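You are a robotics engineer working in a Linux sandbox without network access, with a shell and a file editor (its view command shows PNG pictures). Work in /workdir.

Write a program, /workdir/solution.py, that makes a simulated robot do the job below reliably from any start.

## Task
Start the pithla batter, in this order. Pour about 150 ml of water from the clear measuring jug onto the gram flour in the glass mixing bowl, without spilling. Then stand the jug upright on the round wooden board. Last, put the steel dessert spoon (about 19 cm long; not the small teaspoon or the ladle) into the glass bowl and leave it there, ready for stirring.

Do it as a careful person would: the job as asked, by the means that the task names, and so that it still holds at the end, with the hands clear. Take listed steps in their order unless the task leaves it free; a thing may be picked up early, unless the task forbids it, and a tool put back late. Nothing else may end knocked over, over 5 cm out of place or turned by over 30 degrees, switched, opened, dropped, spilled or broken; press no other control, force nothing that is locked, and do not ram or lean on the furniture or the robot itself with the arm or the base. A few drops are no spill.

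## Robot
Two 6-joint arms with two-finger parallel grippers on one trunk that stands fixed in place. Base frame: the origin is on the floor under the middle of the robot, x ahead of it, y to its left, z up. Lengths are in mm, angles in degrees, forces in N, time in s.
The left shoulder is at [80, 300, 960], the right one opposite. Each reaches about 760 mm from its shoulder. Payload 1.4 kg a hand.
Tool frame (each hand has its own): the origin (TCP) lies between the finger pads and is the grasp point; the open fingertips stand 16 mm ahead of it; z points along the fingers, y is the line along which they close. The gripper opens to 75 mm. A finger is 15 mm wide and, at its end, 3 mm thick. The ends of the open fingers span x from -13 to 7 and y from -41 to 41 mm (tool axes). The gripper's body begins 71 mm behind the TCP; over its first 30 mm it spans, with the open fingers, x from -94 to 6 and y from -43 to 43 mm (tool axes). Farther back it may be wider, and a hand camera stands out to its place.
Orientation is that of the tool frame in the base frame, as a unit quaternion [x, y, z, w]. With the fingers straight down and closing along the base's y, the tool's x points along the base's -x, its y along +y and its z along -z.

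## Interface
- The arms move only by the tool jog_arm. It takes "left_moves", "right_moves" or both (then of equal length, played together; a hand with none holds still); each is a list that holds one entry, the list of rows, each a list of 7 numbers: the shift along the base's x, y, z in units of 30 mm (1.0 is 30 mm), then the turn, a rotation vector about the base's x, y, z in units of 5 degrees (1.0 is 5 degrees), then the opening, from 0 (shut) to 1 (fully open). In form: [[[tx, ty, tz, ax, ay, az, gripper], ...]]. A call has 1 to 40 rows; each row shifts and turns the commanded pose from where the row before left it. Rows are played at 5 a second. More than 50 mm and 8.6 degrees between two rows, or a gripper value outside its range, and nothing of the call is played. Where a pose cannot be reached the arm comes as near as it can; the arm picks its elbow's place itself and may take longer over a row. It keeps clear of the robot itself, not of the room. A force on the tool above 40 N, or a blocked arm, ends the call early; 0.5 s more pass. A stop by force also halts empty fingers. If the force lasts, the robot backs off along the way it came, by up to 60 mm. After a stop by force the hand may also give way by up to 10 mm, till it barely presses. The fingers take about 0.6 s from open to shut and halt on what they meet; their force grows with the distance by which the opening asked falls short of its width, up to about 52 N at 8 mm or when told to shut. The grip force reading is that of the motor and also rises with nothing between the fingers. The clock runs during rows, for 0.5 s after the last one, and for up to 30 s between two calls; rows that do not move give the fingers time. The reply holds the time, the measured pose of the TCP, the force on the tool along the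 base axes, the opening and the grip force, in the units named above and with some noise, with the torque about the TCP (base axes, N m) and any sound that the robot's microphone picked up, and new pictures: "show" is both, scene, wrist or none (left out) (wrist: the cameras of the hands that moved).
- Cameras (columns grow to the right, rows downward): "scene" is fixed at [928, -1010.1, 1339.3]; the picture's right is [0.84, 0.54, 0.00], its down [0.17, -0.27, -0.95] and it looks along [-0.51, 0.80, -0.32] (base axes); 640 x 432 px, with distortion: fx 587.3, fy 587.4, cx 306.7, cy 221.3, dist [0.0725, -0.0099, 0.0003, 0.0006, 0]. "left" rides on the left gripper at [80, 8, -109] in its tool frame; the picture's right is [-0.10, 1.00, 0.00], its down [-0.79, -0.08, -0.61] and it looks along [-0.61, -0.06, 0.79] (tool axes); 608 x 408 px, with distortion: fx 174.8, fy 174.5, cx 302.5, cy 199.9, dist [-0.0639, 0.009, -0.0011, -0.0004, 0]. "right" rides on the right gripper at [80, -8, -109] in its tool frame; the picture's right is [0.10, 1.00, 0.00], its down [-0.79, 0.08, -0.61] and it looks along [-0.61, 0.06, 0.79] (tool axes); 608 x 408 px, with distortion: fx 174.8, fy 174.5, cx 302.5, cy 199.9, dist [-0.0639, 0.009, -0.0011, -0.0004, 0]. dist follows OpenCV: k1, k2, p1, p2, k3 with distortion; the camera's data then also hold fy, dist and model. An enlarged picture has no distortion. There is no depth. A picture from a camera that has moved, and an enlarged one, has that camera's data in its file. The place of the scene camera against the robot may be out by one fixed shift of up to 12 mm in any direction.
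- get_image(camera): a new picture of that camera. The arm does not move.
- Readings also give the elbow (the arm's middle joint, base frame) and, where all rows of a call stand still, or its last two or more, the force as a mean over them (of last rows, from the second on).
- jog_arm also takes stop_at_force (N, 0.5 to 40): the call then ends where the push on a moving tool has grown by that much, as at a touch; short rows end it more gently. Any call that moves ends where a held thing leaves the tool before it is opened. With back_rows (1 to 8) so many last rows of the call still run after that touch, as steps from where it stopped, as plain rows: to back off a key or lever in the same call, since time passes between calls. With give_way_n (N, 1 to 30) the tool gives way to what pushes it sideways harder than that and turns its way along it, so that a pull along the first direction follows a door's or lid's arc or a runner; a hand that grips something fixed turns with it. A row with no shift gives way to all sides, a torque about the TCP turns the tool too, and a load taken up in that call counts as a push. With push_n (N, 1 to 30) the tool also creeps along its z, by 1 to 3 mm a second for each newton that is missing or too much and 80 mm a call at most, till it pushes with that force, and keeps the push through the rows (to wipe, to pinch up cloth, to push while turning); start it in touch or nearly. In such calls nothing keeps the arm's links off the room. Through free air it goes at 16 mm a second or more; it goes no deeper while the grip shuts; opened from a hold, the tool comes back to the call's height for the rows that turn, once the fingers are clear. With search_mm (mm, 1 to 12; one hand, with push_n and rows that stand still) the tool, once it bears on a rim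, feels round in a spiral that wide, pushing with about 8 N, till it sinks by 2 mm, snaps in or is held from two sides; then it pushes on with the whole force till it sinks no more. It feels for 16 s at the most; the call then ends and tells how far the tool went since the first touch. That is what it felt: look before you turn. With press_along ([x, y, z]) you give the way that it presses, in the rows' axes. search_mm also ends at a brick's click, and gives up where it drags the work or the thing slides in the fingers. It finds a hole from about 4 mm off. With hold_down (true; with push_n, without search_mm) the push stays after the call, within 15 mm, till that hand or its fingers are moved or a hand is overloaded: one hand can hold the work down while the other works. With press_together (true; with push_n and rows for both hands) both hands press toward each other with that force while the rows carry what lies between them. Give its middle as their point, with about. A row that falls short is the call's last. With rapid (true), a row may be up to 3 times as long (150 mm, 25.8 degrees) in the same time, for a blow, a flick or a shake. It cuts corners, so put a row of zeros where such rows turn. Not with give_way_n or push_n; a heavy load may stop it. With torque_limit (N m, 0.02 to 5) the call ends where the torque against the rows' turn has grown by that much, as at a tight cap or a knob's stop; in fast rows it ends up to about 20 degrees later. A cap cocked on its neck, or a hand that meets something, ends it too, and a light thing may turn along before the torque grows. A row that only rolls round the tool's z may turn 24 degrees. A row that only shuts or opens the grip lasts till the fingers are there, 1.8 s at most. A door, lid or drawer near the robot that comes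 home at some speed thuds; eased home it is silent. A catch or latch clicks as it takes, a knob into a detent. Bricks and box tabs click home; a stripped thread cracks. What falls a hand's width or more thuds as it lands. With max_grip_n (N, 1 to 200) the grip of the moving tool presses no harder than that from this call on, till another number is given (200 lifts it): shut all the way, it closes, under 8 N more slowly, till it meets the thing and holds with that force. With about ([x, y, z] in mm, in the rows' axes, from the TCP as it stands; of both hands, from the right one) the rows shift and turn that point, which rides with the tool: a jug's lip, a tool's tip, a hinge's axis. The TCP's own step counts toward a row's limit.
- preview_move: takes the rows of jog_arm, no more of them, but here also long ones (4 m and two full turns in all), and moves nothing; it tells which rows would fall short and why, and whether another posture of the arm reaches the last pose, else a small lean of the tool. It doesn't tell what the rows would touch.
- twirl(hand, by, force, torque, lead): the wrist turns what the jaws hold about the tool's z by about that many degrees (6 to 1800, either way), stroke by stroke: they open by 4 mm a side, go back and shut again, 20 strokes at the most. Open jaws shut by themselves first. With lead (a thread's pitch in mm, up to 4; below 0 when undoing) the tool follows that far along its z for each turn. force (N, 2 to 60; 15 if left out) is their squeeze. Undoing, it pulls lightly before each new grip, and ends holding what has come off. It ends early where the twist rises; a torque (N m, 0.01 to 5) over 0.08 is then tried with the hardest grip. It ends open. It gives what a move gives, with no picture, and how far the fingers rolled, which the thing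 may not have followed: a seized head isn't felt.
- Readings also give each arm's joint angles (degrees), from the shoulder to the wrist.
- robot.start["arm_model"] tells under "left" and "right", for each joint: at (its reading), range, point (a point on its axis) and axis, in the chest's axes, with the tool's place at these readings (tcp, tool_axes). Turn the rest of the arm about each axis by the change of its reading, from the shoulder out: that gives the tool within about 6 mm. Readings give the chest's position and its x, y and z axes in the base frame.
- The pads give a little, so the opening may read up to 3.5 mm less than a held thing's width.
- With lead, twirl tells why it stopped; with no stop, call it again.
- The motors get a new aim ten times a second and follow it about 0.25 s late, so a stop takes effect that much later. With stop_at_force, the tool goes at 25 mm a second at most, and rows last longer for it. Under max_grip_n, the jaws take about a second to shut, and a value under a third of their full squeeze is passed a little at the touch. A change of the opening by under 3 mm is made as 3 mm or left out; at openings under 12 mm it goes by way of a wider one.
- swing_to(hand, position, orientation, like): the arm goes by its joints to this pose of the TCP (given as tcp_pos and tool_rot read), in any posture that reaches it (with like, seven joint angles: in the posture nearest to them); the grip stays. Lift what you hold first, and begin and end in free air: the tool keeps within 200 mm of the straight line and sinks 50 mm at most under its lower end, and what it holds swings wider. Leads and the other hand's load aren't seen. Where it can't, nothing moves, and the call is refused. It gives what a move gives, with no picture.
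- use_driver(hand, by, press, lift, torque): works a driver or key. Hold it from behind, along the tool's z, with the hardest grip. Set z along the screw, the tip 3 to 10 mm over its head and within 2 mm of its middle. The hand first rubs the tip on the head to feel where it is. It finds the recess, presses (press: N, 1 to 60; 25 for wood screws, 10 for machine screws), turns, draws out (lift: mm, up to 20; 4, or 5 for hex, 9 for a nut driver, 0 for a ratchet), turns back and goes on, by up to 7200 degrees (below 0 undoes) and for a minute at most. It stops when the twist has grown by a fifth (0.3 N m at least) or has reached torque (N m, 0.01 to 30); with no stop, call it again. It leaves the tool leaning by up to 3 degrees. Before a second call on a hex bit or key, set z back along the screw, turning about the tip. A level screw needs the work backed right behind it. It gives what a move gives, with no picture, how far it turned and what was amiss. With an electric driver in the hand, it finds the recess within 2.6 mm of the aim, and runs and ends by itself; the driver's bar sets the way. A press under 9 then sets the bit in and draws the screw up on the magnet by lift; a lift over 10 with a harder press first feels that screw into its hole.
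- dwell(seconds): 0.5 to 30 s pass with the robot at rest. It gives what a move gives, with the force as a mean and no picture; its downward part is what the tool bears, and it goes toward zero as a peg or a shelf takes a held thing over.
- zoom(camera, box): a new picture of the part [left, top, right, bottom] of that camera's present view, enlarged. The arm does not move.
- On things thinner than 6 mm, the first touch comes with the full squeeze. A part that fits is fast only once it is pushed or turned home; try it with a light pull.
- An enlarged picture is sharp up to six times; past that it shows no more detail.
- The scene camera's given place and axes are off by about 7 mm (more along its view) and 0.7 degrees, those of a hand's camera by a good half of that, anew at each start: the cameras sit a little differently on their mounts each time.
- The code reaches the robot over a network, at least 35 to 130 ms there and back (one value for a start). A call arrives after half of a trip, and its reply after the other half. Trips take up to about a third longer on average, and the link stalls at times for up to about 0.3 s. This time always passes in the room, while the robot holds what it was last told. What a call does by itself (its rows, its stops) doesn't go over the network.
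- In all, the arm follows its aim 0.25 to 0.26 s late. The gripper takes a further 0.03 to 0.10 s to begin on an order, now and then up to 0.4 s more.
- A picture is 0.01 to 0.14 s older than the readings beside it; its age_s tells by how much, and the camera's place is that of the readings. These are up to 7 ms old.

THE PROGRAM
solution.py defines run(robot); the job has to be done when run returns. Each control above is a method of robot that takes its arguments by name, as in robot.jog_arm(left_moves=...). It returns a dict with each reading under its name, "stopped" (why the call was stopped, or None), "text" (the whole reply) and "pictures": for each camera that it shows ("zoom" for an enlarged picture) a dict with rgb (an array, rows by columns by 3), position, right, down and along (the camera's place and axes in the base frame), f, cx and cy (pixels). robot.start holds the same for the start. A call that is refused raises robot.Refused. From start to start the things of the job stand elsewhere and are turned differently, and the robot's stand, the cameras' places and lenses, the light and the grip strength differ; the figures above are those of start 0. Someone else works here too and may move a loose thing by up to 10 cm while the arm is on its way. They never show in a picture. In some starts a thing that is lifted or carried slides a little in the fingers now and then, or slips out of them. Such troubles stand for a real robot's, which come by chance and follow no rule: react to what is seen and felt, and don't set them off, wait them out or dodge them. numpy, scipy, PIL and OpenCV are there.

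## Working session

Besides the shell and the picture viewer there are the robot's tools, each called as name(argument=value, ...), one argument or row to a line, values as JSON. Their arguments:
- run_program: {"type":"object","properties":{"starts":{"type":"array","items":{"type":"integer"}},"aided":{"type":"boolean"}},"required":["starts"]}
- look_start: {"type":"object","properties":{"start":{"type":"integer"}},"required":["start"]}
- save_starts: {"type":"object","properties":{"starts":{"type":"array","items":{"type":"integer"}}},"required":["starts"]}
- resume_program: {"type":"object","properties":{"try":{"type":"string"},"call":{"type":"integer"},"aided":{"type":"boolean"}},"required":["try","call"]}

Start 0 reads:
time: 0.0
left_tcp_pos: [397.9, 299.1, 885.3]
left_tool_rot: [0.005, 1.0, 0.002, 0.002]
left_ft_force: [-0.2, -0.3, 0.0]
left_wrist_torque: [-0.02, -0.01, 0.02]
left_grip_width: 75.1
left_gripper_force: 0.1
left_joint angles: [0.3, 26.7, 0.0, 93.2, 59.9, 90.2, -0.3]
left_elbow: [199.1, 299.0, 1196.2]
right_tcp_pos: [306.6, -301.6, 884.6]
right_tool_rot: [0.001, 1.0, -0.001, 0.003]
right_ft_force: [1.1, -0.2, -0.7]
right_wrist_torque: [0.03, -0.05, 0.01]
right_grip_width: 75.1
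right_gripper_force: 0.0
right_joint angles: [-0.3, 7.9, 0.0, 118.3, 53.5, 90.1, -0.2]
right_elbow: [115.9, -300.1, 1221.0]
chest position: [0.0, -0.0, 959.9]
chest axes: [[1.0, 0.0, 0.0], [0.0, 1.0, 0.0], [0.0, 0.0, 1.0]]
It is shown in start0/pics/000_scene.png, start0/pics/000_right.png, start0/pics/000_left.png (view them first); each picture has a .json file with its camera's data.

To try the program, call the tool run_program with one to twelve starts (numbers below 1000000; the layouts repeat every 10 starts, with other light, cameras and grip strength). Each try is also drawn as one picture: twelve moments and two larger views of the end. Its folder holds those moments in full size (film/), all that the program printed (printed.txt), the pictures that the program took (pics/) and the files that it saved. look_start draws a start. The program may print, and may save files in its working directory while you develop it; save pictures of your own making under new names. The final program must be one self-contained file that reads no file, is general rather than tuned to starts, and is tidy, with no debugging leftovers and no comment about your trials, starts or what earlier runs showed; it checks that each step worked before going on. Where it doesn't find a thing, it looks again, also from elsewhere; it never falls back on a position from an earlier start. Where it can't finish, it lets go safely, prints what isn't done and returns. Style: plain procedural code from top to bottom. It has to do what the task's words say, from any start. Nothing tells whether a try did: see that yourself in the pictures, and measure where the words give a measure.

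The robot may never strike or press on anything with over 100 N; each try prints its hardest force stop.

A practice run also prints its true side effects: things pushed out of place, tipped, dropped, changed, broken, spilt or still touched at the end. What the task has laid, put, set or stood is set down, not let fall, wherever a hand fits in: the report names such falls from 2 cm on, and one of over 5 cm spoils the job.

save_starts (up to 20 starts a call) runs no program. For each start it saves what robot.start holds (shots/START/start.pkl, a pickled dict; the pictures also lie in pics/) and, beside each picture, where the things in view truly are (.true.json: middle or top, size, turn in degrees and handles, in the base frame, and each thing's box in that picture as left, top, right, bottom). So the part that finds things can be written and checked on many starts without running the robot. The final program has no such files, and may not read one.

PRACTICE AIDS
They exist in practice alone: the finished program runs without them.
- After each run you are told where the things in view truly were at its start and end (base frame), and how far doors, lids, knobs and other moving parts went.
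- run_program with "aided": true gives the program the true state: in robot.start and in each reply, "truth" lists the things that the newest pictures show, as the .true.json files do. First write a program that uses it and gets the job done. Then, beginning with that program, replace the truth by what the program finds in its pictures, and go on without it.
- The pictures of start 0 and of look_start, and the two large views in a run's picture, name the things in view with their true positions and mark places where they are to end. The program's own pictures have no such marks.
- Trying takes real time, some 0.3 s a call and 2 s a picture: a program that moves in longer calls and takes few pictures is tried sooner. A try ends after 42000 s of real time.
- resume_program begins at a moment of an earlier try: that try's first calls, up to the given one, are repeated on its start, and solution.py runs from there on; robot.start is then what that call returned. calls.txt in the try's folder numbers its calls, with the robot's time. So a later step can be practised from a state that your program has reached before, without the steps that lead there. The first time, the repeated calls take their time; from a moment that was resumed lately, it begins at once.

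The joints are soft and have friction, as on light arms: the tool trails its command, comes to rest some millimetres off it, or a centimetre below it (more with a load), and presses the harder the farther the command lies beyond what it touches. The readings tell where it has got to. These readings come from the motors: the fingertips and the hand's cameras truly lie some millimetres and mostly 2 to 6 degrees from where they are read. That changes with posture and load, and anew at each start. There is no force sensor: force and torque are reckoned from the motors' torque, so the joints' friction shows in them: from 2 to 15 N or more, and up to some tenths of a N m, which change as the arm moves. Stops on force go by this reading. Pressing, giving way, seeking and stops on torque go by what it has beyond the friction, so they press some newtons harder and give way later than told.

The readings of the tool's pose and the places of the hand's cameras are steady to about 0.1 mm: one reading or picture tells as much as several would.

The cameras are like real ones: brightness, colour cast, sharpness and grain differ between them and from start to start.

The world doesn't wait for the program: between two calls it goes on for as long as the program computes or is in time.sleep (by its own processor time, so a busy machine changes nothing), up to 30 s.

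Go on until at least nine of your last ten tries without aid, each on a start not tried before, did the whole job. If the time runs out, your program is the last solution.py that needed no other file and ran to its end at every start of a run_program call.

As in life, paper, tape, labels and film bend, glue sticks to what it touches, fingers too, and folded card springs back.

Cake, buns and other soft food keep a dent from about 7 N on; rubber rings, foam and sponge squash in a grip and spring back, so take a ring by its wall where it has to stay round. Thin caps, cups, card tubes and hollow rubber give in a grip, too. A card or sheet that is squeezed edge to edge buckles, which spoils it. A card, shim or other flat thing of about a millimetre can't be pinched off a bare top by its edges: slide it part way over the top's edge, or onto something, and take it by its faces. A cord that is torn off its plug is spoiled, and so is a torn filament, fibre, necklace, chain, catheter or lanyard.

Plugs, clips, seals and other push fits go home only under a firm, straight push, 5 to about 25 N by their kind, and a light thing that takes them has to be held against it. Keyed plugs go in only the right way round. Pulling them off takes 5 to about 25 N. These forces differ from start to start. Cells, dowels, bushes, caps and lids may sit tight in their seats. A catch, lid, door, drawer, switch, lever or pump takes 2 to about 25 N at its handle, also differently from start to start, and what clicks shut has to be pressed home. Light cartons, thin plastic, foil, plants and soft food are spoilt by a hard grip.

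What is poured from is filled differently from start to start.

```bash
cd /workdir; ls -laR . | head -50; cat start0/pics/*.json; nproc; free -g; python3 -V; python3 -c "import cv2, scipy, numpy; print(cv2.__version__, scipy.__version__, numpy.__version__)"; pip list 2>/dev/null | head -50
```

```text
.:
total 16
drwxr-xr-x  4 agent agent 4096 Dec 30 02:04 .
drwxr-xr-x 22 root  root  4096 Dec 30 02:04 ..
drwxr-xr-x  2 agent agent 4096 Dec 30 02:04 pics
drwxr-xr-x  3 agent agent 4096 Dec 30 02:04 start0

./pics:
total 8
drwxr-xr-x 2 agent agent 4096 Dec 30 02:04 .
drwxr-xr-x 4 agent agent 4096 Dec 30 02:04 ..

./start0:
total 12
drwxr-xr-x 3 agent agent 4096 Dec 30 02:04 .
drwxr-xr-x 4 agent agent 4096 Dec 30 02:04 ..
drwxr-xr-x 2 agent agent 4096 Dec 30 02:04 pics

./start0/pics:
total 1016
drwxr-xr-x 2 agent agent   4096 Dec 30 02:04 .
drwxr-xr-x 3 agent agent   4096 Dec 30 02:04 ..
-rw-r--r-- 1 agent agent    275 Jan  1  1970 000_left.json
-rw-r--r-- 1 agent agent 339582 Jan  1  1970 000_left.png
-rw-r--r-- 1 agent agent    276 Jan  1  1970 000_right.json
-rw-r--r-- 1 agent agent 305287 Jan  1  1970 000_right.png
-rw-r--r-- 1 agent agent    274 Jan  1  1970 000_scene.json
-rw-r--r-- 1 agent agent 372727 Jan  1  1970 000_scene.png
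{"position": [317.2, 308.0, 994.6], "right": [0.1083, 0.9941, 0.0045], "down": [0.7832, -0.0881, 0.6155], "along": [0.6123, -0.0631, -0.7881], "f": 174.8, "cx": 302.5, "cy": 199.9, "fy": 174.5, "dist": [-0.0639, 0.009, -0.0011, -0.0004, 0], "model": "radial", "age_s": 0.021}{"position": [224.4, -309.0, 993.9], "right": [-0.0957, 0.9954, -0.0029], "down": [0.7836, 0.0771, 0.6164], "along": [0.6138, 0.0568, -0.7874], "f": 174.8, "cx": 302.5, "cy": 199.9, "fy": 174.5, "dist": [-0.0639, 0.009, -0.0011, -0.0004, 0], "model": "radial", "age_s": 0.032}{"position": [928.0, -1010.1, 1339.3], "right": [0.8444, 0.5357, 0.0], "down": [0.174, -0.2743, -0.9458], "along": [-0.5067, 0.7986, -0.3248], "f": 587.3, "cx": 306.7, "cy": 221.3, "fy": 587.4, "dist": [0.0725, -0.0099, 0.0003, 0.0006, 0], "model": "radial", "age_s": 0.092}2
               total        used        free      shared  buff/cache   available
Mem:               3           0           3           0           0           3
Swap:              0           0           0
Python 3.13.15
4.12.0 1.16.1 2.3.5
```

View /workdir/start0/pics/000_scene.png

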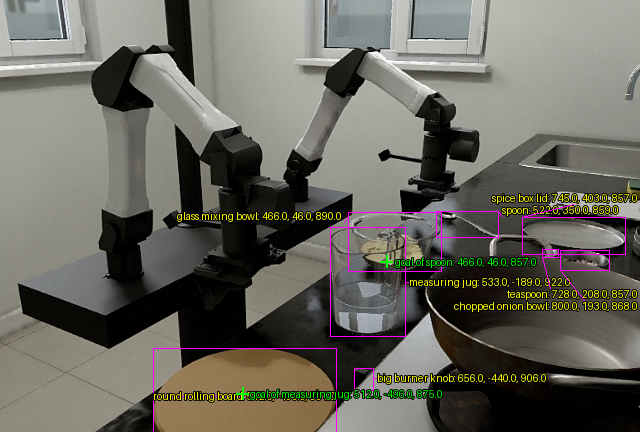

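View /workdir/start0/pics/000_right.png

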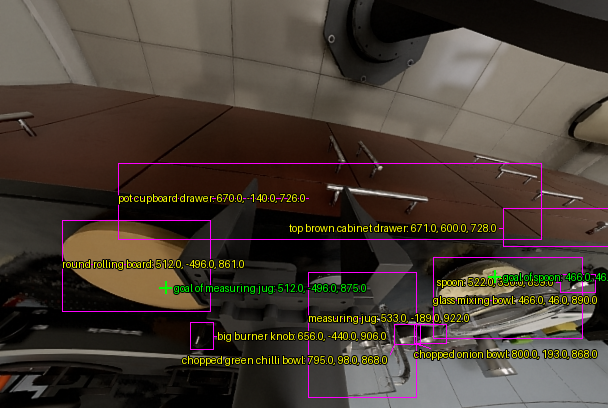

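View /workdir/start0/pics/000_left.png

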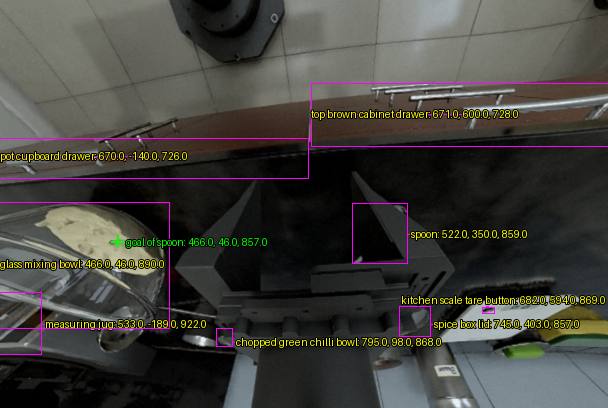

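save_starts(
  starts=[0,1,2,3,4,5,6,7,8,9,10,11,12,13,14,15,16,17,18,19],
)

```text
shots/0: start.pkl, pics/000_scene.true.json, pics/000_right.true.json, pics/000_left.true.json
shots/1: start.pkl, pics/000_scene.true.json, pics/000_right.true.json, pics/000_left.true.json
shots/2: start.pkl, pics/000_scene.true.json, pics/000_right.true.json, pics/000_left.true.json
shots/3: start.pkl, pics/000_scene.true.json, pics/000_right.true.json, pics/000_left.true.json
shots/4: start.pkl, pics/000_scene.true.json, pics/000_right.true.json, pics/000_left.true.json
shots/5: start.pkl, pics/000_scene.true.json, pics/000_right.true.json, pics/000_left.true.json
shots/6: start.pkl, pics/000_scene.true.json, pics/000_right.true.json, pics/000_left.true.json
start 7: the simulator could not run this start; take another
shots/8: start.pkl, pics/000_scene.true.json, pics/000_right.true.json, pics/000_left.true.json
shots/9: start.pkl, pics/000_scene.true.json, pics/000_right.true.json, pics/000_left.true.json
shots/10: start.pkl, pics/000_scene.true.json, pics/000_right.true.json, pics/000_left.true.json
shots/11: start.pkl, pics/000_scene.true.json, pics/000_right.true.json, pics/000_left.true.json
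shots/12: start.pkl, pics/000_scene.true.json, pics/000_right.true.json, pics/000_left.true.json
shots/13: start.pkl, pics/000_scene.true.json, pics/000_right.true.json, pics/000_left.true.json
shots/14: start.pkl, pics/000_scene.true.json, pics/000_right.true.json, pics/000_left.true.json
shots/15: start.pkl, pics/000_scene.true.json, pics/000_right.true.json, pics/000_left.true.json
shots/16: start.pkl, pics/000_scene.true.json, pics/000_right.true.json, pics/000_left.true.json
start 17: the simulator could not run this start; take another
shots/18: start.pkl, pics/000_scene.true.json, pics/000_right.true.json, pics/000_left.true.json
shots/19: start.pkl, pics/000_scene.true.json, pics/000_right.true.json, pics/000_left.true.json
```

```bash
cd /workdir; ls shots shots/0 shots/0/pics; cat shots/0/pics/000_scene.true.json; echo; cat shots/0/pics/000_left.true.json; python3 -c "
import pickle
d=pickle.load(open('shots/0/start.pkl','rb'))
for k,v in d.items():
    if k=='pictures':
        for c,p in v.items(): print(c,{a:(b if a!='rgb' else b.shape) for a,b in p.items()})
    else: print(k,':',v)
"
```

```text
shots:
0
1
10
11
12
13
14
15
16
18
19
2
3
4
5
6
8
9

shots/0:
pics
start.pkl

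shots/0/pics:
000_left.json
000_left.png
000_left.true.json
000_right.json
000_right.png
000_right.true.json
000_scene.json
000_scene.png
000_scene.true.json
{"time_s": 0.0, "things": [{"name": "measuring jug", "centre": [533.0, -189.0, 922.0], "size": [173.0, 120.0, 145.0], "yaw": 88.0, "tilt": 0, "foot_top_z": [850.0, 995.0], "handles": [[536.0, -109.0, 930.0]], "box": [330, 227, 405, 336]}, {"name": "glass mixing bowl", "centre": [466.0, 46.0, 890.0], "size": [184.0, 184.0, 81.0], "yaw": 10.0, "tilt": 0, "foot_top_z": [850.0, 931.0], "box": [348, 212, 441, 271]}, {"name": "round rolling board", "centre": [512.0, -496.0, 861.0], "size": [230.0, 230.0, 22.0], "yaw": 132.0, "tilt": 0, "foot_top_z": [850.0, 872.0], "box": [153, 348, 336, 447]}, {"name": "spoon", "centre": [522.0, 350.0, 859.0], "size": [189.0, 39.0, 18.0], "yaw": 158.0, "tilt": 0, "foot_top_z": [850.0, 868.0], "handles": [[547.0, 340.0, 858.0]], "box": [436, 211, 498, 237]}, {"name": "teaspoon", "centre": [728.0, 208.0, 857.0], "size": [140.0, 29.0, 14.0], "yaw": 88.0, "tilt": 0, "foot_top_z": [850.0, 864.0], "handles": [[727.0, 189.0, 857.0]], "box": [542, 249, 558, 257]}, {"name": "spice box lid", "centre": [745.0, 403.0, 857.0], "size": [210.0, 210.0, 14.0], "yaw": -90.0, "tilt": 0, "foot_top_z": [850.0, 864.0], "box": [522, 217, 625, 254]}, {"name": "big burner knob", "centre": [656.0, -440.0, 906.0], "handles": [[648.0, -440.0, 906.0]], "moves": "turns", "axis": [-1.0, 0.0, 0.0], "pivot": [668.0, -440.0, 906.0], "now": 0.0, "shut_open": [0.0, 170.0], "box": [354, 368, 373, 390]}, {"name": "kitchen scale tare button", "centre": [682.0, 594.0, 869.0], "handles": [[682.0, 594.0, 871.0]], "moves": "slides", "axis": [0.0, 0.0, -1.0], "now": -0.0, "shut_open": [0.0, 2.0]}, {"name": "chopped onion bowl", "centre":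 [800.0, 193.0, 868.0], "size": [84.0, 84.0, 37.0], "yaw": -90.0, "tilt": 0, "foot_top_z": [850.0, 887.0], "box": [560, 250, 609, 270]}, {"name": "pot cupboard drawer", "centre": [670.0, -140.0, 726.0], "handles": [[381.0, -140.0, 747.0]], "moves": "slides", "axis": [-1.0, 0.0, 0.0], "now": 0.0, "shut_open": [0.0, 575.0]}, {"name": "top brown cabinet drawer", "centre": [671.0, 600.0, 728.0], "handles": [[381.0, 600.0, 747.0]], "moves": "slides", "axis": [-1.0, 0.0, 0.0], "now": 0.0, "shut_open": [0.0, 575.0]}, {"name": "chopped green chilli bowl", "centre": [795.0, 98.0, 868.0], "size": [84.0, 84.0, 37.0], "yaw": -90.0, "tilt": 0, "foot_top_z": [850.0, 887.0]}]}
{"time_s": 0.0, "things": [{"name": "measuring jug", "centre": [533.0, -189.0, 922.0], "size": [173.0, 120.0, 145.0], "yaw": 88.0, "tilt": 0, "foot_top_z": [850.0, 995.0], "handles": [[536.0, -109.0, 930.0]], "box": [-18, 292, 41, 354]}, {"name": "glass mixing bowl", "centre": [466.0, 46.0, 890.0], "size": [184.0, 184.0, 81.0], "yaw": 10.0, "tilt": 0, "foot_top_z": [850.0, 931.0], "box": [-16, 202, 169, 328]}, {"name": "round rolling board", "centre": [512.0, -496.0, 861.0], "size": [230.0, 230.0, 22.0], "yaw": 132.0, "tilt": 0, "foot_top_z": [850.0, 872.0]}, {"name": "spoon", "centre": [522.0, 350.0, 859.0], "size": [189.0, 39.0, 18.0], "yaw": 158.0, "tilt": 0, "foot_top_z": [850.0, 868.0], "handles": [[547.0, 340.0, 858.0]], "box": [352, 203, 407, 263]}, {"name": "teaspoon", "centre": [728.0, 208.0, 857.0], "size": [140.0, 29.0, 14.0], "yaw": 88.0, "tilt": 0, "foot_top_z": [850.0, 864.0], "handles": [[727.0, 189.0, 857.0]]}, {"name": "spice box lid", "centre": [745.0, 403.0, 857.0], "size": [210.0, 210.0, 14.0], "yaw": -90.0, "tilt": 0, "foot_top_z": [850.0, 864.0], "box": [399, 306, 430, 336]}, {"name": "big burner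 knob", "centre": [656.0, -440.0, 906.0], "handles": [[648.0, -440.0, 906.0]], "moves": "turns", "axis": [-1.0, 0.0, 0.0], "pivot": [668.0, -440.0, 906.0], "now": 0.0, "shut_open": [0.0, 170.0]}, {"name": "kitchen scale tare button", "centre": [682.0, 594.0, 869.0], "handles": [[682.0, 594.0, 871.0]], "moves": "slides", "axis": [0.0, 0.0, -1.0], "now": -0.0, "shut_open": [0.0, 2.0], "box": [482, 307, 494, 313]}, {"name": "chopped onion bowl", "centre": [800.0, 193.0, 868.0], "size": [84.0, 84.0, 37.0], "yaw": -90.0, "tilt": 0, "foot_top_z": [850.0, 887.0]}, {"name": "pot cupboard drawer", "centre": [670.0, -140.0, 726.0], "handles": [[381.0, -140.0, 747.0]], "moves": "slides", "axis": [-1.0, 0.0, 0.0], "now": 0.0, "shut_open": [0.0, 575.0], "box": [-13, 138, 308, 178]}, {"name": "top brown cabinet drawer", "centre": [671.0, 600.0, 728.0], "handles": [[381.0, 600.0, 747.0]], "moves": "slides", "axis": [-1.0, 0.0, 0.0], "now": 0.0, "shut_open": [0.0, 575.0], "box": [311, 83, 619, 146]}, {"name": "chopped green chilli bowl", "centre": [795.0, 98.0, 868.0], "size": [84.0, 84.0, 37.0], "yaw": -90.0, "tilt": 0, "foot_top_z": [850.0, 887.0], "box": [216, 328, 232, 346]}]}stopped : None
text : time: 0.0
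left_tcp_pos: [397.9, 299.1, 885.3]
left_tool_rot: [0.005, 1.0, 0.002, 0.002]
left_ft_force: [-0.2, -0.3, 0.0]
left_wrist_torque: [-0.02, -0.01, 0.02]
left_grip_width: 75.1
left_gripper_force: 0.1
left_joint angles: [0.3, 26.7, 0.0, 93.2, 59.9, 90.2, -0.3]
left_elbow: [199.1, 299.0, 1196.2]
right_tcp_pos: [306.6, -301.6, 884.6]
right_tool_rot: [0.001, 1.0, -0.001, 0.003]
right_ft_force: [1.1, -0.2, -0.7]
right_wrist_torque: [0.03, -0.05, 0.01]
right_grip_width: 75.1
right_gripper_force: 0.0
right_joint angles: [-0.3, 7.9, 0.0, 118.3, 53.5, 90.1, -0.2]
right_elbow: [115.9, -300.1, 1221.0]
chest position: [0.0, -0.0, 959.9]
chest axes: [[1.0, 0.0, 0.0], [0.0, 1.0, 0.0], [0.0, 0.0, 1.0]]
time : 0.0
left_tcp_pos : [397.9, 299.1, 885.3]
left_tool_rot : [0.005, 1.0, 0.002, 0.002]
left_ft_force : [-0.2, -0.3, 0.0]
left_wrist_torque : [-0.02, -0.01, 0.02]
left_grip_width : 75.1
left_gripper_force : 0.1
left_joint angles : [0.3, 26.7, 0.0, 93.2, 59.9, 90.2, -0.3]
left_elbow : [199.1, 299.0, 1196.2]
right_tcp_pos : [306.6, -301.6, 884.6]
right_tool_rot : [0.001, 1.0, -0.001, 0.003]
right_ft_force : [1.1, -0.2, -0.7]
right_wrist_torque : [0.03, -0.05, 0.01]
right_grip_width : 75.1
right_gripper_force : 0.0
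right_joint angles : [-0.3, 7.9, 0.0, 118.3, 53.5, 90.1, -0.2]
right_elbow : [115.9, -300.1, 1221.0]
chest position : [0.0, -0.0, 959.9]
chest axes : [[1.0, 0.0, 0.0], [0.0, 1.0, 0.0], [0.0, 0.0, 1.0]]
scene {'position': array([  928. , -1010.1,  1339.3]), 'right': array([0.8444, 0.5357, 0.    ]), 'down': array([ 0.174 , -0.2743, -0.9458]), 'along': array([-0.5067,  0.7986, -0.3248]), 'f': 587.3, 'cx': 306.7, 'cy': 221.3, 'fy': 587.4, 'dist': array([ 0.0725, -0.0099,  0.0003,  0.0006,  0.    ]), 'model': 'radial', 'age_s': 0.092, 'rgb': (432, 640, 3)}
right {'position': array([ 224.4, -309. ,  993.9]), 'right': array([-0.0957,  0.9954, -0.0029]), 'down': array([0.7836, 0.0771, 0.6164]), 'along': array([ 0.6138,  0.0568, -0.7874]), 'f': 174.8, 'cx': 302.5, 'cy': 199.9, 'fy': 174.5, 'dist': array([-0.0639,  0.009 , -0.0011, -0.0004,  0.    ]), 'model': 'radial', 'age_s': 0.032, 'rgb': (408, 608, 3)}
left {'position': array([317.2, 308. , 994.6]), 'right': array([0.1083, 0.9941, 0.0045]), 'down': array([ 0.7832, -0.0881,  0.6155]), 'along': array([ 0.6123, -0.0631, -0.7881]), 'f': 174.8, 'cx': 302.5, 'cy': 199.9, 'fy': 174.5, 'dist': array([-0.0639,  0.009 , -0.0011, -0.0004,  0.    ]), 'model': 'radial', 'age_s': 0.021, 'rgb': (408, 608, 3)}
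arm_model : {'left': {'at': [0.28, 26.72, 0.0, 93.17, 59.9, 90.24, -0.34], 'range': [[-148.0, 173.0], [-88.0, 118.0], [0.0, 0.0], [2.0, 175.0], [-88.0, 88.0], [2.0, 178.0], [-118.0, 118.0]], 'point': [[60.0, 300.0, -40.9], [80.0, 299.9, 0.0], [80.0, 299.9, 0.0], [198.7, 299.3, 235.8], [441.0, 298.1, 165.7], [480.8, 297.9, 91.9], [441.4, 298.3, 56.4]], 'axis': [[0.0, 0.0, -1.0], [0.0049, 1.0, 0.0], [0.0, 0.0, 0.0], [0.0049, 1.0, 0.0], [0.0049, 1.0, 0.0], [1.0, -0.0049, 0.0037], [-0.0038, -0.0041, 1.0]], 'slides': [False, False, False, False, False, False, False], 'tcp': [397.9, 299.3, -74.7], 'tool_axes': [[-0.9999, 0.0109, -0.0037], [0.0109, 0.9999, 0.0042], [0.0038, 0.0041, -1.0]]}, 'right': {'at': [-0.28, 7.89, 0.0, 118.34, 53.49, 90.11, -0.19], 'range': [[-148.0, 173.0], [-88.0, 118.0], [0.0, 0.0], [2.0, 175.0], [-88.0, 88.0], [2.0, 178.0], [-118.0, 118.0]], 'point': [[60.0, -300.0, -40.9], [80.0, -300.1, 0.0], [80.0, -300.1, 0.0], [116.3, -300.3, 261.5], [349.3, -301.4, 165.1], [389.2, -301.6, 91.3], [349.9, -301.5, 55.8]], 'axis': [[0.0, 0.0, 1.0], [0.0049, 1.0, 0.0], [0.0, 0.0, 0.0], [0.0049, 1.0, 0.0], [0.0049, 1.0, 0.0], [-1.0, 0.0049, -0.0048], [0.0047, -0.002, -1.0]], 'slides': [False, False, False, False, False, False, False], 'tcp': [306.5, -301.7, -75.4], 'tool_axes': [[-1.0, 0.0017, -0.0047], [0.0017, 1.0, -0.002], [0.0047, -0.002, -1.0]]}}
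```

```bash
cd /workdir; cat > tab.py <<'E'
import json,glob,pickle,numpy as np,sys,os
for s in sorted(int(x) for x in os.listdir('shots')):
    th={}
    for c in ['scene','left','right']:
        for t in json.load(open(f'shots/{s}/pics/000_{c}.true.json'))['things']:
            th.setdefault(t['name'],t)
    d=pickle.load(open(f'shots/{s}/start.pkl','rb'))
    print('==',s,'L',d['left_tcp_pos'],'R',d['right_tcp_pos'],'chest',d['chest position'],'cam',d['scene']['position'] if 'scene' in d else d['pictures']['scene']['position'])
    for n in ['measuring jug','glass mixing bowl','round rolling board','spoon','teaspoon']:
        t=th.get(n)
        if t: print('   ',n,t['centre'],t['size'],t['yaw'],t['foot_top_z'],t.get('handles'))
    print('   other',[(n,t['centre']) for n,t in th.items() if n not in ['measuring jug','glass mixing bowl','round rolling board','spoon','teaspoon']])
E
python3 tab.py
python3 - <<'E'
from PIL import Image
ss=[0,1,2,3,4,5,6,8,9]
W=Image.new('RGB',(640*3,432*3))
for i,s in enumerate(ss):
    W.paste(Image.open(f'/workdir/shots/{s}/pics/000_scene.png'),(640*(i%3),432*(i//3)))
W.save('/workdir/pics/m_scene.png')
E
```

```text
== 0 L [397.9, 299.1, 885.3] R [306.6, -301.6, 884.6] chest [0.0, -0.0, 959.9] cam [  928.  -1010.1  1339.3]
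    measuring jug [533.0, -189.0, 922.0] [173.0, 120.0, 145.0] 88.0 [850.0, 995.0] [[536.0, -109.0, 930.0]]
    glass mixing bowl [466.0, 46.0, 890.0] [184.0, 184.0, 81.0] 10.0 [850.0, 931.0] None
    round rolling board [512.0, -496.0, 861.0] [230.0, 230.0, 22.0] 132.0 [850.0, 872.0] None
    spoon [522.0, 350.0, 859.0] [189.0, 39.0, 18.0] 158.0 [850.0, 868.0] [[547.0, 340.0, 858.0]]
    teaspoon [728.0, 208.0, 857.0] [140.0, 29.0, 14.0] 88.0 [850.0, 864.0] [[727.0, 189.0, 857.0]]
   other [('spice box lid', [745.0, 403.0, 857.0]), ('big burner knob', [656.0, -440.0, 906.0]), ('kitchen scale tare button', [682.0, 594.0, 869.0]), ('chopped onion bowl', [800.0, 193.0, 868.0]), ('pot cupboard drawer', [670.0, -140.0, 726.0]), ('top brown cabinet drawer', [671.0, 600.0, 728.0]), ('chopped green chilli bowl', [795.0, 98.0, 868.0])]
== 1 L [397.0, 299.9, 885.1] R [396.8, -302.7, 884.3] chest [0.0, -0.1, 959.9] cam [1067.2 1133.1 1575.3]
    measuring jug [582.0, -15.0, 922.0] [173.0, 120.0, 145.0] -76.0 [850.0, 995.0] [[601.0, -93.0, 930.0]]
    glass mixing bowl [570.0, 201.0, 890.0] [184.0, 184.0, 81.0] -8.0 [850.0, 931.0] None
    round rolling board [602.0, -325.0, 861.0] [230.0, 230.0, 22.0] -130.0 [850.0, 872.0] None
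    spoon [586.0, 401.0, 859.0] [189.0, 39.0, 18.0] -46.0 [850.0, 868.0] [[568.0, 420.0, 858.0]]
    teaspoon [775.0, 315.0, 857.0] [140.0, 29.0, 14.0] 88.0 [850.0, 864.0] [[774.0, 296.0, 857.0]]
   other [('big burner knob', [756.0, -440.0, 906.0]), ('pot cupboard drawer', [770.0, -140.0, 726.0]), ('ladle', [747.0, 100.0, 894.0]), ('spice box lid', [792.0, 510.0, 857.0])]
== 2 L [307.1, 299.9, 886.2] R [394.4, -298.3, 885.3] chest [-0.0, -0.1, 959.9] cam [ 509.8 1380.3 1307.1]
    measuring jug [488.0, -65.0, 922.0] [173.0, 120.0, 145.0] 32.0 [850.0, 995.0] [[556.0, -23.0, 930.0]]
    glass mixing bowl [494.0, 151.0, 890.0] [184.0, 184.0, 81.0] 94.0 [850.0, 931.0] None
    round rolling board [522.0, -372.0, 861.0] [230.0, 230.0, 22.0] 122.0 [850.0, 872.0] None
    spoon [494.0, 457.0, 859.0] [189.0, 39.0, 18.0] -129.0 [850.0, 868.0] [[511.0, 477.0, 858.0]]
    teaspoon [685.0, 315.0, 857.0] [140.0, 29.0, 14.0] 88.0 [850.0, 864.0] [[684.0, 296.0, 857.0]]
   other [('big burner knob', [656.0, -440.0, 906.0]), ('pot cupboard drawer', [670.0, -140.0, 726.0]), ('ladle', [657.0, 100.0, 894.0]), ('spice box lid', [702.0, 510.0, 857.0])]
== 3 L [305.1, 302.1, 884.2] R [306.4, -300.5, 884.4] chest [-0.1, 0.0, 960.0] cam [ 844.9 1356.7 1313.3]
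    measuring jug [458.0, 25.0, 922.0] [173.0, 120.0, 145.0] 14.0 [850.0, 995.0] [[536.0, 44.0, 930.0]]
    glass mixing bowl [481.0, 271.0, 890.0] [184.0, 184.0, 81.0] 1.0 [850.0, 931.0] None
    round rolling board [484.0, -246.0, 861.0] [230.0, 230.0, 22.0] 82.0 [850.0, 872.0] None
    spoon [476.0, 510.0, 859.0] [189.0, 39.0, 18.0] 130.0 [850.0, 868.0] [[493.0, 490.0, 858.0]]
    teaspoon [677.0, 365.0, 857.0] [140.0, 29.0, 14.0] 88.0 [850.0, 864.0] [[676.0, 346.0, 857.0]]
   other [('big burner knob', [656.0, -390.0, 906.0]), ('ladle', [649.0, 150.0, 894.0]), ('chopped green chilli bowl', [744.0, 255.0, 868.0]), ('chopped onion bowl', [749.0, 350.0, 868.0]), ('pot cupboard drawer', [670.0, -90.0, 726.0])]
== 4 L [399.1, 303.2, 884.1] R [397.7, -299.9, 884.2] chest [-0.0, -0.0, 960.0] cam [-579.2 1218.6 1433.4]
    measuring jug [436.0, -158.0, 922.0] [173.0, 120.0, 145.0] -175.0 [850.0, 995.0] [[356.0, -165.0, 930.0]]
    glass mixing bowl [455.0, 92.0, 890.0] [184.0, 184.0, 81.0] 152.0 [850.0, 931.0] None
    round rolling board [461.0, -502.0, 861.0] [230.0, 230.0, 22.0] -175.0 [850.0, 872.0] None
    spoon [407.0, 274.0, 859.0] [189.0, 39.0, 18.0] -1.0 [850.0, 868.0] [[381.0, 274.0, 858.0]]
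    teaspoon [678.0, 185.0, 857.0] [140.0, 29.0, 14.0] 88.0 [850.0, 864.0] [[677.0, 166.0, 857.0]]
   other [('big burner knob', [606.0, -440.0, 906.0]), ('spice box lid', [695.0, 380.0, 857.0]), ('pot cupboard drawer', [620.0, -140.0, 726.0]), ('ladle', [650.0, -30.0, 894.0]), ('kitchen scale tare button', [632.0, 571.0, 869.0]), ('chopped onion bowl', [750.0, 170.0, 868.0]), ('top brown cabinet drawer', [621.0, 600.0, 728.0]), ('chopped green chilli bowl', [745.0, 75.0, 868.0]), ('big burner pan support', [795.0, -440.0, 964.0]), ('steel kadai pan', [795.0, -440.0, 1036.0])]
== 5 L [375.5, 405.3, 886.8] R [307.3, -299.0, 884.2] chest [0.0, 0.1, 960.0] cam [-618.2 1438.8 1592.7]
    measuring jug [485.0, 5.0, 922.0] [173.0, 120.0, 145.0] -15.0 [850.0, 995.0] [[563.0, -15.0, 930.0]]
    glass mixing bowl [453.0, 234.0, 890.0] [184.0, 184.0, 81.0] 97.0 [850.0, 931.0] None
    round rolling board [503.0, -381.0, 861.0] [230.0, 230.0, 22.0] -49.0 [850.0, 872.0] None
    spoon [479.0, 517.0, 859.0] [189.0, 39.0, 18.0] 81.0 [850.0, 868.0] [[475.0, 491.0, 858.0]]
    teaspoon [678.0, 353.0, 857.0] [140.0, 29.0, 14.0] 88.0 [850.0, 864.0] [[677.0, 334.0, 857.0]]
   other [('big burner knob', [606.0, -440.0, 906.0]), ('top brown cabinet drawer', [621.0, 600.0, 728.0]), ('spice box lid', [695.0, 548.0, 857.0]), ('chopped onion bowl', [750.0, 338.0, 868.0]), ('pot cupboard drawer', [620.0, -140.0, 726.0]), ('chopped green chilli bowl', [745.0, 243.0, 868.0]), ('kitchen scale tare button', [632.0, 739.0, 869.0]), ('second brown cabinet drawer', [621.0, 600.0, 584.0]), ('ladle', [650.0, 138.0, 894.0])]
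== 6 L [395.4, 299.2, 888.4] R [399.2, -297.5, 884.2] chest [0.2, 0.0, 959.9] cam [ 782.3  878.9 1269.9]
    measuring jug [601.0, -129.0, 922.0] [173.0, 120.0, 145.0] -158.0 [850.0, 995.0] [[527.0, -159.0, 930.0]]
    glass mixing bowl [570.0, 99.0, 890.0] [184.0, 184.0, 81.0] -21.0 [850.0, 931.0] None
    round rolling board [599.0, -405.0, 861.0] [230.0, 230.0, 22.0] 146.0 [850.0, 872.0] None
    spoon [606.0, 358.0, 859.0] [189.0, 39.0, 18.0] -26.0 [850.0, 868.0] [[582.0, 369.0, 858.0]]
    teaspoon [828.0, 234.0, 857.0] [140.0, 29.0, 14.0] 88.0 [850.0, 864.0] [[827.0, 215.0, 857.0]]
   other [('big burner knob', [756.0, -340.0, 906.0])]
== 8 L [397.5, 300.2, 884.8] R [306.4, -299.8, 884.0] chest [0.1, -0.0, 960.0] cam [ 604.7  775.4 1310.5]
    measuring jug [524.0, -254.0, 922.0] [173.0, 120.0, 145.0] -8.0 [850.0, 995.0] [[604.0, -265.0, 930.0]]
    glass mixing bowl [493.0, -66.0, 890.0] [184.0, 184.0, 81.0] 4.0 [850.0, 931.0] None
    round rolling board [550.0, -539.0, 861.0] [230.0, 230.0, 22.0] -22.0 [850.0, 872.0] None
    spoon [490.0, 102.0, 859.0] [189.0, 39.0, 18.0] 24.0 [850.0, 868.0] [[466.0, 91.0, 858.0]]
    teaspoon [728.0, 91.0, 857.0] [140.0, 29.0, 14.0] 88.0 [850.0, 864.0] [[727.0, 72.0, 857.0]]
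   other [('kitchen scale tare button', [682.0, 477.0, 869.0]), ('spice box lid', [745.0, 286.0, 857.0]), ('big burner knob', [656.0, -490.0, 906.0]), ('top brown cabinet drawer', [671.0, 550.0, 728.0]), ('pot cupboard drawer', [670.0, -190.0, 726.0]), ('ladle', [700.0, -124.0, 894.0]), ('kitchen scale', [765.0, 536.0, 859.0])]
== 9 L [306.8, 300.1, 884.8] R [305.1, -300.3, 884.3] chest [0.0, -0.2, 959.9] cam [ 871.9  883.5 1436.7]
    measuring jug [444.0, -58.0, 922.0] [173.0, 120.0, 145.0] 87.0 [850.0, 995.0] [[447.0, 22.0, 930.0]]
    glass mixing bowl [456.0, 169.0, 890.0] [184.0, 184.0, 81.0] -6.0 [850.0, 931.0] None
    round rolling board [518.0, -317.0, 861.0] [230.0, 230.0, 22.0] 119.0 [850.0, 872.0] None
    spoon [447.0, 447.0, 859.0] [189.0, 39.0, 18.0] -60.0 [850.0, 868.0] [[434.0, 470.0, 858.0]]
    teaspoon [663.0, 315.0, 857.0] [140.0, 29.0, 14.0] 88.0 [850.0, 864.0] [[662.0, 296.0, 857.0]]
   other [('big burner knob', [656.0, -440.0, 906.0]), ('pot cupboard drawer', [670.0, -140.0, 726.0]), ('chopped onion bowl', [735.0, 300.0, 868.0]), ('spice box lid', [680.0, 510.0, 857.0]), ('ladle', [635.0, 100.0, 894.0]), ('chopped green chilli bowl', [730.0, 205.0, 868.0])]
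== 10 L [398.1, 302.7, 885.7] R [306.4, -302.5, 884.7] chest [0.1, -0.1, 959.8] cam [  674.5 -1055.   1484. ]
    measuring jug [533.0, -189.0, 922.0] [173.0, 120.0, 145.0] 88.0 [850.0, 995.0] [[536.0, -109.0, 930.0]]
    glass mixing bowl [466.0, 46.0, 890.0] [184.0, 184.0, 81.0] 10.0 [850.0, 931.0] None
    round rolling board [512.0, -496.0, 861.0] [230.0, 230.0, 22.0] 132.0 [850.0, 872.0] None
    spoon [522.0, 350.0, 859.0] [189.0, 39.0, 18.0] 158.0 [850.0, 868.0] [[547.0, 340.0, 858.0]]
    teaspoon [728.0, 208.0, 857.0] [140.0, 29.0, 14.0] 88.0 [850.0, 864.0] [[727.0, 189.0, 857.0]]
   other [('spice box lid', [745.0, 403.0, 857.0]), ('big burner knob', [656.0, -440.0, 906.0]), ('kitchen scale tare button', [682.0, 594.0, 869.0]), ('chopped onion bowl', [800.0, 193.0, 868.0]), ('pot cupboard drawer', [670.0, -140.0, 726.0]), ('top brown cabinet drawer', [671.0, 600.0, 728.0]), ('chopped green chilli bowl', [795.0, 98.0, 868.0])]
== 11 L [396.9, 301.1, 884.9] R [396.9, -297.9, 884.6] chest [-0.1, 0.1, 960.1] cam [ 657.   946.5 1360.8]
    measuring jug [582.0, -15.0, 922.0] [173.0, 120.0, 145.0] -76.0 [850.0, 995.0] [[601.0, -93.0, 930.0]]
    glass mixing bowl [570.0, 201.0, 890.0] [184.0, 184.0, 81.0] -8.0 [850.0, 931.0] None
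    round rolling board [602.0, -325.0, 861.0] [230.0, 230.0, 22.0] -130.0 [850.0, 872.0] None
    spoon [586.0, 401.0, 859.0] [189.0, 39.0, 18.0] -46.0 [850.0, 868.0] [[568.0, 420.0, 858.0]]
    teaspoon [775.0, 315.0, 857.0] [140.0, 29.0, 14.0] 88.0 [850.0, 864.0] [[774.0, 296.0, 857.0]]
   other [('big burner knob', [756.0, -440.0, 906.0]), ('pot cupboard drawer', [770.0, -140.0, 726.0]), ('spice box lid', [792.0, 510.0, 857.0])]
== 12 L [307.0, 300.0, 886.4] R [394.2, -303.0, 885.2] chest [0.0, -0.1, 960.0] cam [ 775.5 -935.  1391.9]
    measuring jug [488.0, -65.0, 922.0] [173.0, 120.0, 145.0] 32.0 [850.0, 995.0] [[556.0, -23.0, 930.0]]
    glass mixing bowl [494.0, 151.0, 890.0] [184.0, 184.0, 81.0] 94.0 [850.0, 931.0] None
    round rolling board [522.0, -372.0, 861.0] [230.0, 230.0, 22.0] 122.0 [850.0, 872.0] None
    spoon [494.0, 457.0, 859.0] [189.0, 39.0, 18.0] -129.0 [850.0, 868.0] [[511.0, 477.0, 858.0]]
    teaspoon [685.0, 315.0, 857.0] [140.0, 29.0, 14.0] 88.0 [850.0, 864.0] [[684.0, 296.0, 857.0]]
   other [('big burner knob', [656.0, -440.0, 906.0]), ('pot cupboard drawer', [670.0, -140.0, 726.0]), ('ladle', [657.0, 100.0, 894.0]), ('spice box lid', [702.0, 510.0, 857.0])]
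== 13 L [305.7, 298.0, 884.7] R [306.5, -300.2, 884.2] chest [0.1, -0.1, 959.9] cam [ 832.9 1274.4 1588. ]
    measuring jug [458.0, 25.0, 922.0] [173.0, 120.0, 145.0] 14.0 [850.0, 995.0] [[536.0, 44.0, 930.0]]
    glass mixing bowl [481.0, 271.0, 890.0] [184.0, 184.0, 81.0] 1.0 [850.0, 931.0] None
    round rolling board [484.0, -246.0, 861.0] [230.0, 230.0, 22.0] 82.0 [850.0, 872.0] None
    spoon [476.0, 510.0, 859.0] [189.0, 39.0, 18.0] 130.0 [850.0, 868.0] [[493.0, 490.0, 858.0]]
    teaspoon [677.0, 365.0, 857.0] [140.0, 29.0, 14.0] 88.0 [850.0, 864.0] [[676.0, 346.0, 857.0]]
   other [('big burner knob', [656.0, -390.0, 906.0]), ('ladle', [649.0, 150.0, 894.0]), ('chopped green chilli bowl', [744.0, 255.0, 868.0]), ('chopped onion bowl', [749.0, 350.0, 868.0]), ('pot cupboard drawer', [670.0, -90.0, 726.0])]
== 14 L [398.6, 303.6, 884.6] R [397.7, -299.9, 884.2] chest [-0.1, -0.1, 960.0] cam [   47.9 -1056.2  1245.5]
    measuring jug [436.0, -158.0, 922.0] [173.0, 120.0, 145.0] -175.0 [850.0, 995.0] [[356.0, -165.0, 930.0]]
    glass mixing bowl [455.0, 92.0, 890.0] [184.0, 184.0, 81.0] 152.0 [850.0, 931.0] None
    round rolling board [461.0, -502.0, 861.0] [230.0, 230.0, 22.0] -175.0 [850.0, 872.0] None
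    spoon [407.0, 274.0, 859.0] [189.0, 39.0, 18.0] -1.0 [850.0, 868.0] [[381.0, 274.0, 858.0]]
   other [('big burner knob', [606.0, -440.0, 906.0]), ('spice box lid', [695.0, 380.0, 857.0]), ('pot cupboard drawer', [620.0, -140.0, 726.0]), ('ladle', [650.0, -30.0, 894.0]), ('kitchen scale tare button', [632.0, 571.0, 869.0]), ('chopped onion bowl', [750.0, 170.0, 868.0]), ('top brown cabinet drawer', [621.0, 600.0, 728.0]), ('chopped green chilli bowl', [745.0, 75.0, 868.0]), ('big burner pan support', [795.0, -440.0, 964.0]), ('steel kadai pan', [795.0, -440.0, 1036.0])]
== 15 L [374.7, 406.2, 888.9] R [307.3, -297.7, 884.8] chest [-0.1, 0.0, 959.9] cam [-426.1 1148.7 1326.3]
    measuring jug [485.0, 5.0, 922.0] [173.0, 120.0, 145.0] -15.0 [850.0, 995.0] [[563.0, -15.0, 930.0]]
    glass mixing bowl [453.0, 234.0, 890.0] [184.0, 184.0, 81.0] 97.0 [850.0, 931.0] None
    round rolling board [503.0, -381.0, 861.0] [230.0, 230.0, 22.0] -49.0 [850.0, 872.0] None
    spoon [479.0, 517.0, 859.0] [189.0, 39.0, 18.0] 81.0 [850.0, 868.0] [[475.0, 491.0, 858.0]]
    teaspoon [678.0, 353.0, 857.0] [140.0, 29.0, 14.0] 88.0 [850.0, 864.0] [[677.0, 334.0, 857.0]]
   other [('big burner knob', [606.0, -440.0, 906.0]), ('top brown cabinet drawer', [621.0, 600.0, 728.0]), ('spice box lid', [695.0, 548.0, 857.0]), ('pot cupboard drawer', [620.0, -140.0, 726.0]), ('chopped onion bowl', [750.0, 338.0, 868.0]), ('chopped green chilli bowl', [745.0, 243.0, 868.0]), ('kitchen scale tare button', [632.0, 739.0, 869.0]), ('second brown cabinet drawer', [621.0, 600.0, 584.0]), ('ladle', [650.0, 138.0, 894.0])]
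== 16 L [393.9, 299.2, 887.6] R [398.8, -300.8, 884.4] chest [-0.0, 0.1, 960.0] cam [ 885.6  856.7 1215.3]
    measuring jug [601.0, -129.0, 922.0] [173.0, 120.0, 145.0] -158.0 [850.0, 995.0] [[527.0, -159.0, 930.0]]
    glass mixing bowl [570.0, 99.0, 890.0] [184.0, 184.0, 81.0] -21.0 [850.0, 931.0] None
    round rolling board [599.0, -405.0, 861.0] [230.0, 230.0, 22.0] 146.0 [850.0, 872.0] None
    spoon [606.0, 358.0, 859.0] [189.0, 39.0, 18.0] -26.0 [850.0, 868.0] [[582.0, 369.0, 858.0]]
    teaspoon [828.0, 234.0, 857.0] [140.0, 29.0, 14.0] 88.0 [850.0, 864.0] [[827.0, 215.0, 857.0]]
   other [('big burner knob', [756.0, -340.0, 906.0])]
== 18 L [397.3, 297.4, 885.6] R [306.8, -300.1, 884.5] chest [-0.0, 0.0, 959.9] cam [  776.2 -1114.6  1350. ]
    measuring jug [524.0, -254.0, 922.0] [173.0, 120.0, 145.0] -8.0 [850.0, 995.0] [[604.0, -265.0, 930.0]]
    glass mixing bowl [493.0, -66.0, 890.0] [184.0, 184.0, 81.0] 4.0 [850.0, 931.0] None
    round rolling board [550.0, -539.0, 861.0] [230.0, 230.0, 22.0] -22.0 [850.0, 872.0] None
    spoon [490.0, 102.0, 859.0] [189.0, 39.0, 18.0] 24.0 [850.0, 868.0] [[466.0, 91.0, 858.0]]
    teaspoon [728.0, 91.0, 857.0] [140.0, 29.0, 14.0] 88.0 [850.0, 864.0] [[727.0, 72.0, 857.0]]
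   other [('kitchen scale tare button', [682.0, 477.0, 869.0]), ('spice box lid', [745.0, 286.0, 857.0]), ('big burner knob', [656.0, -490.0, 906.0]), ('top brown cabinet drawer', [671.0, 550.0, 728.0]), ('pot cupboard drawer', [670.0, -190.0, 726.0]), ('ladle', [700.0, -124.0, 894.0]), ('kitchen scale', [765.0, 536.0, 859.0])]
== 19 L [306.6, 300.0, 884.7] R [305.2, -300.2, 884.3] chest [-0.0, 0.0, 960.0] cam [ 781.6  931.5 1418.1]
    measuring jug [444.0, -58.0, 922.0] [173.0, 120.0, 145.0] 87.0 [850.0, 995.0] [[447.0, 22.0, 930.0]]
    glass mixing bowl [456.0, 169.0, 890.0] [184.0, 184.0, 81.0] -6.0 [850.0, 931.0] None
    round rolling board [518.0, -317.0, 861.0] [230.0, 230.0, 22.0] 119.0 [850.0, 872.0] None
    spoon [447.0, 447.0, 859.0] [189.0, 39.0, 18.0] -60.0 [850.0, 868.0] [[434.0, 470.0, 858.0]]
    teaspoon [663.0, 315.0, 857.0] [140.0, 29.0, 14.0] 88.0 [850.0, 864.0] [[662.0, 296.0, 857.0]]
   other [('big burner knob', [656.0, -440.0, 906.0]), ('pot cupboard drawer', [670.0, -140.0, 726.0]), ('chopped onion bowl', [735.0, 300.0, 868.0]), ('spice box lid', [680.0, 510.0, 857.0]), ('ladle', [635.0, 100.0, 894.0]), ('chopped green chilli bowl', [730.0, 205.0, 868.0])]
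```

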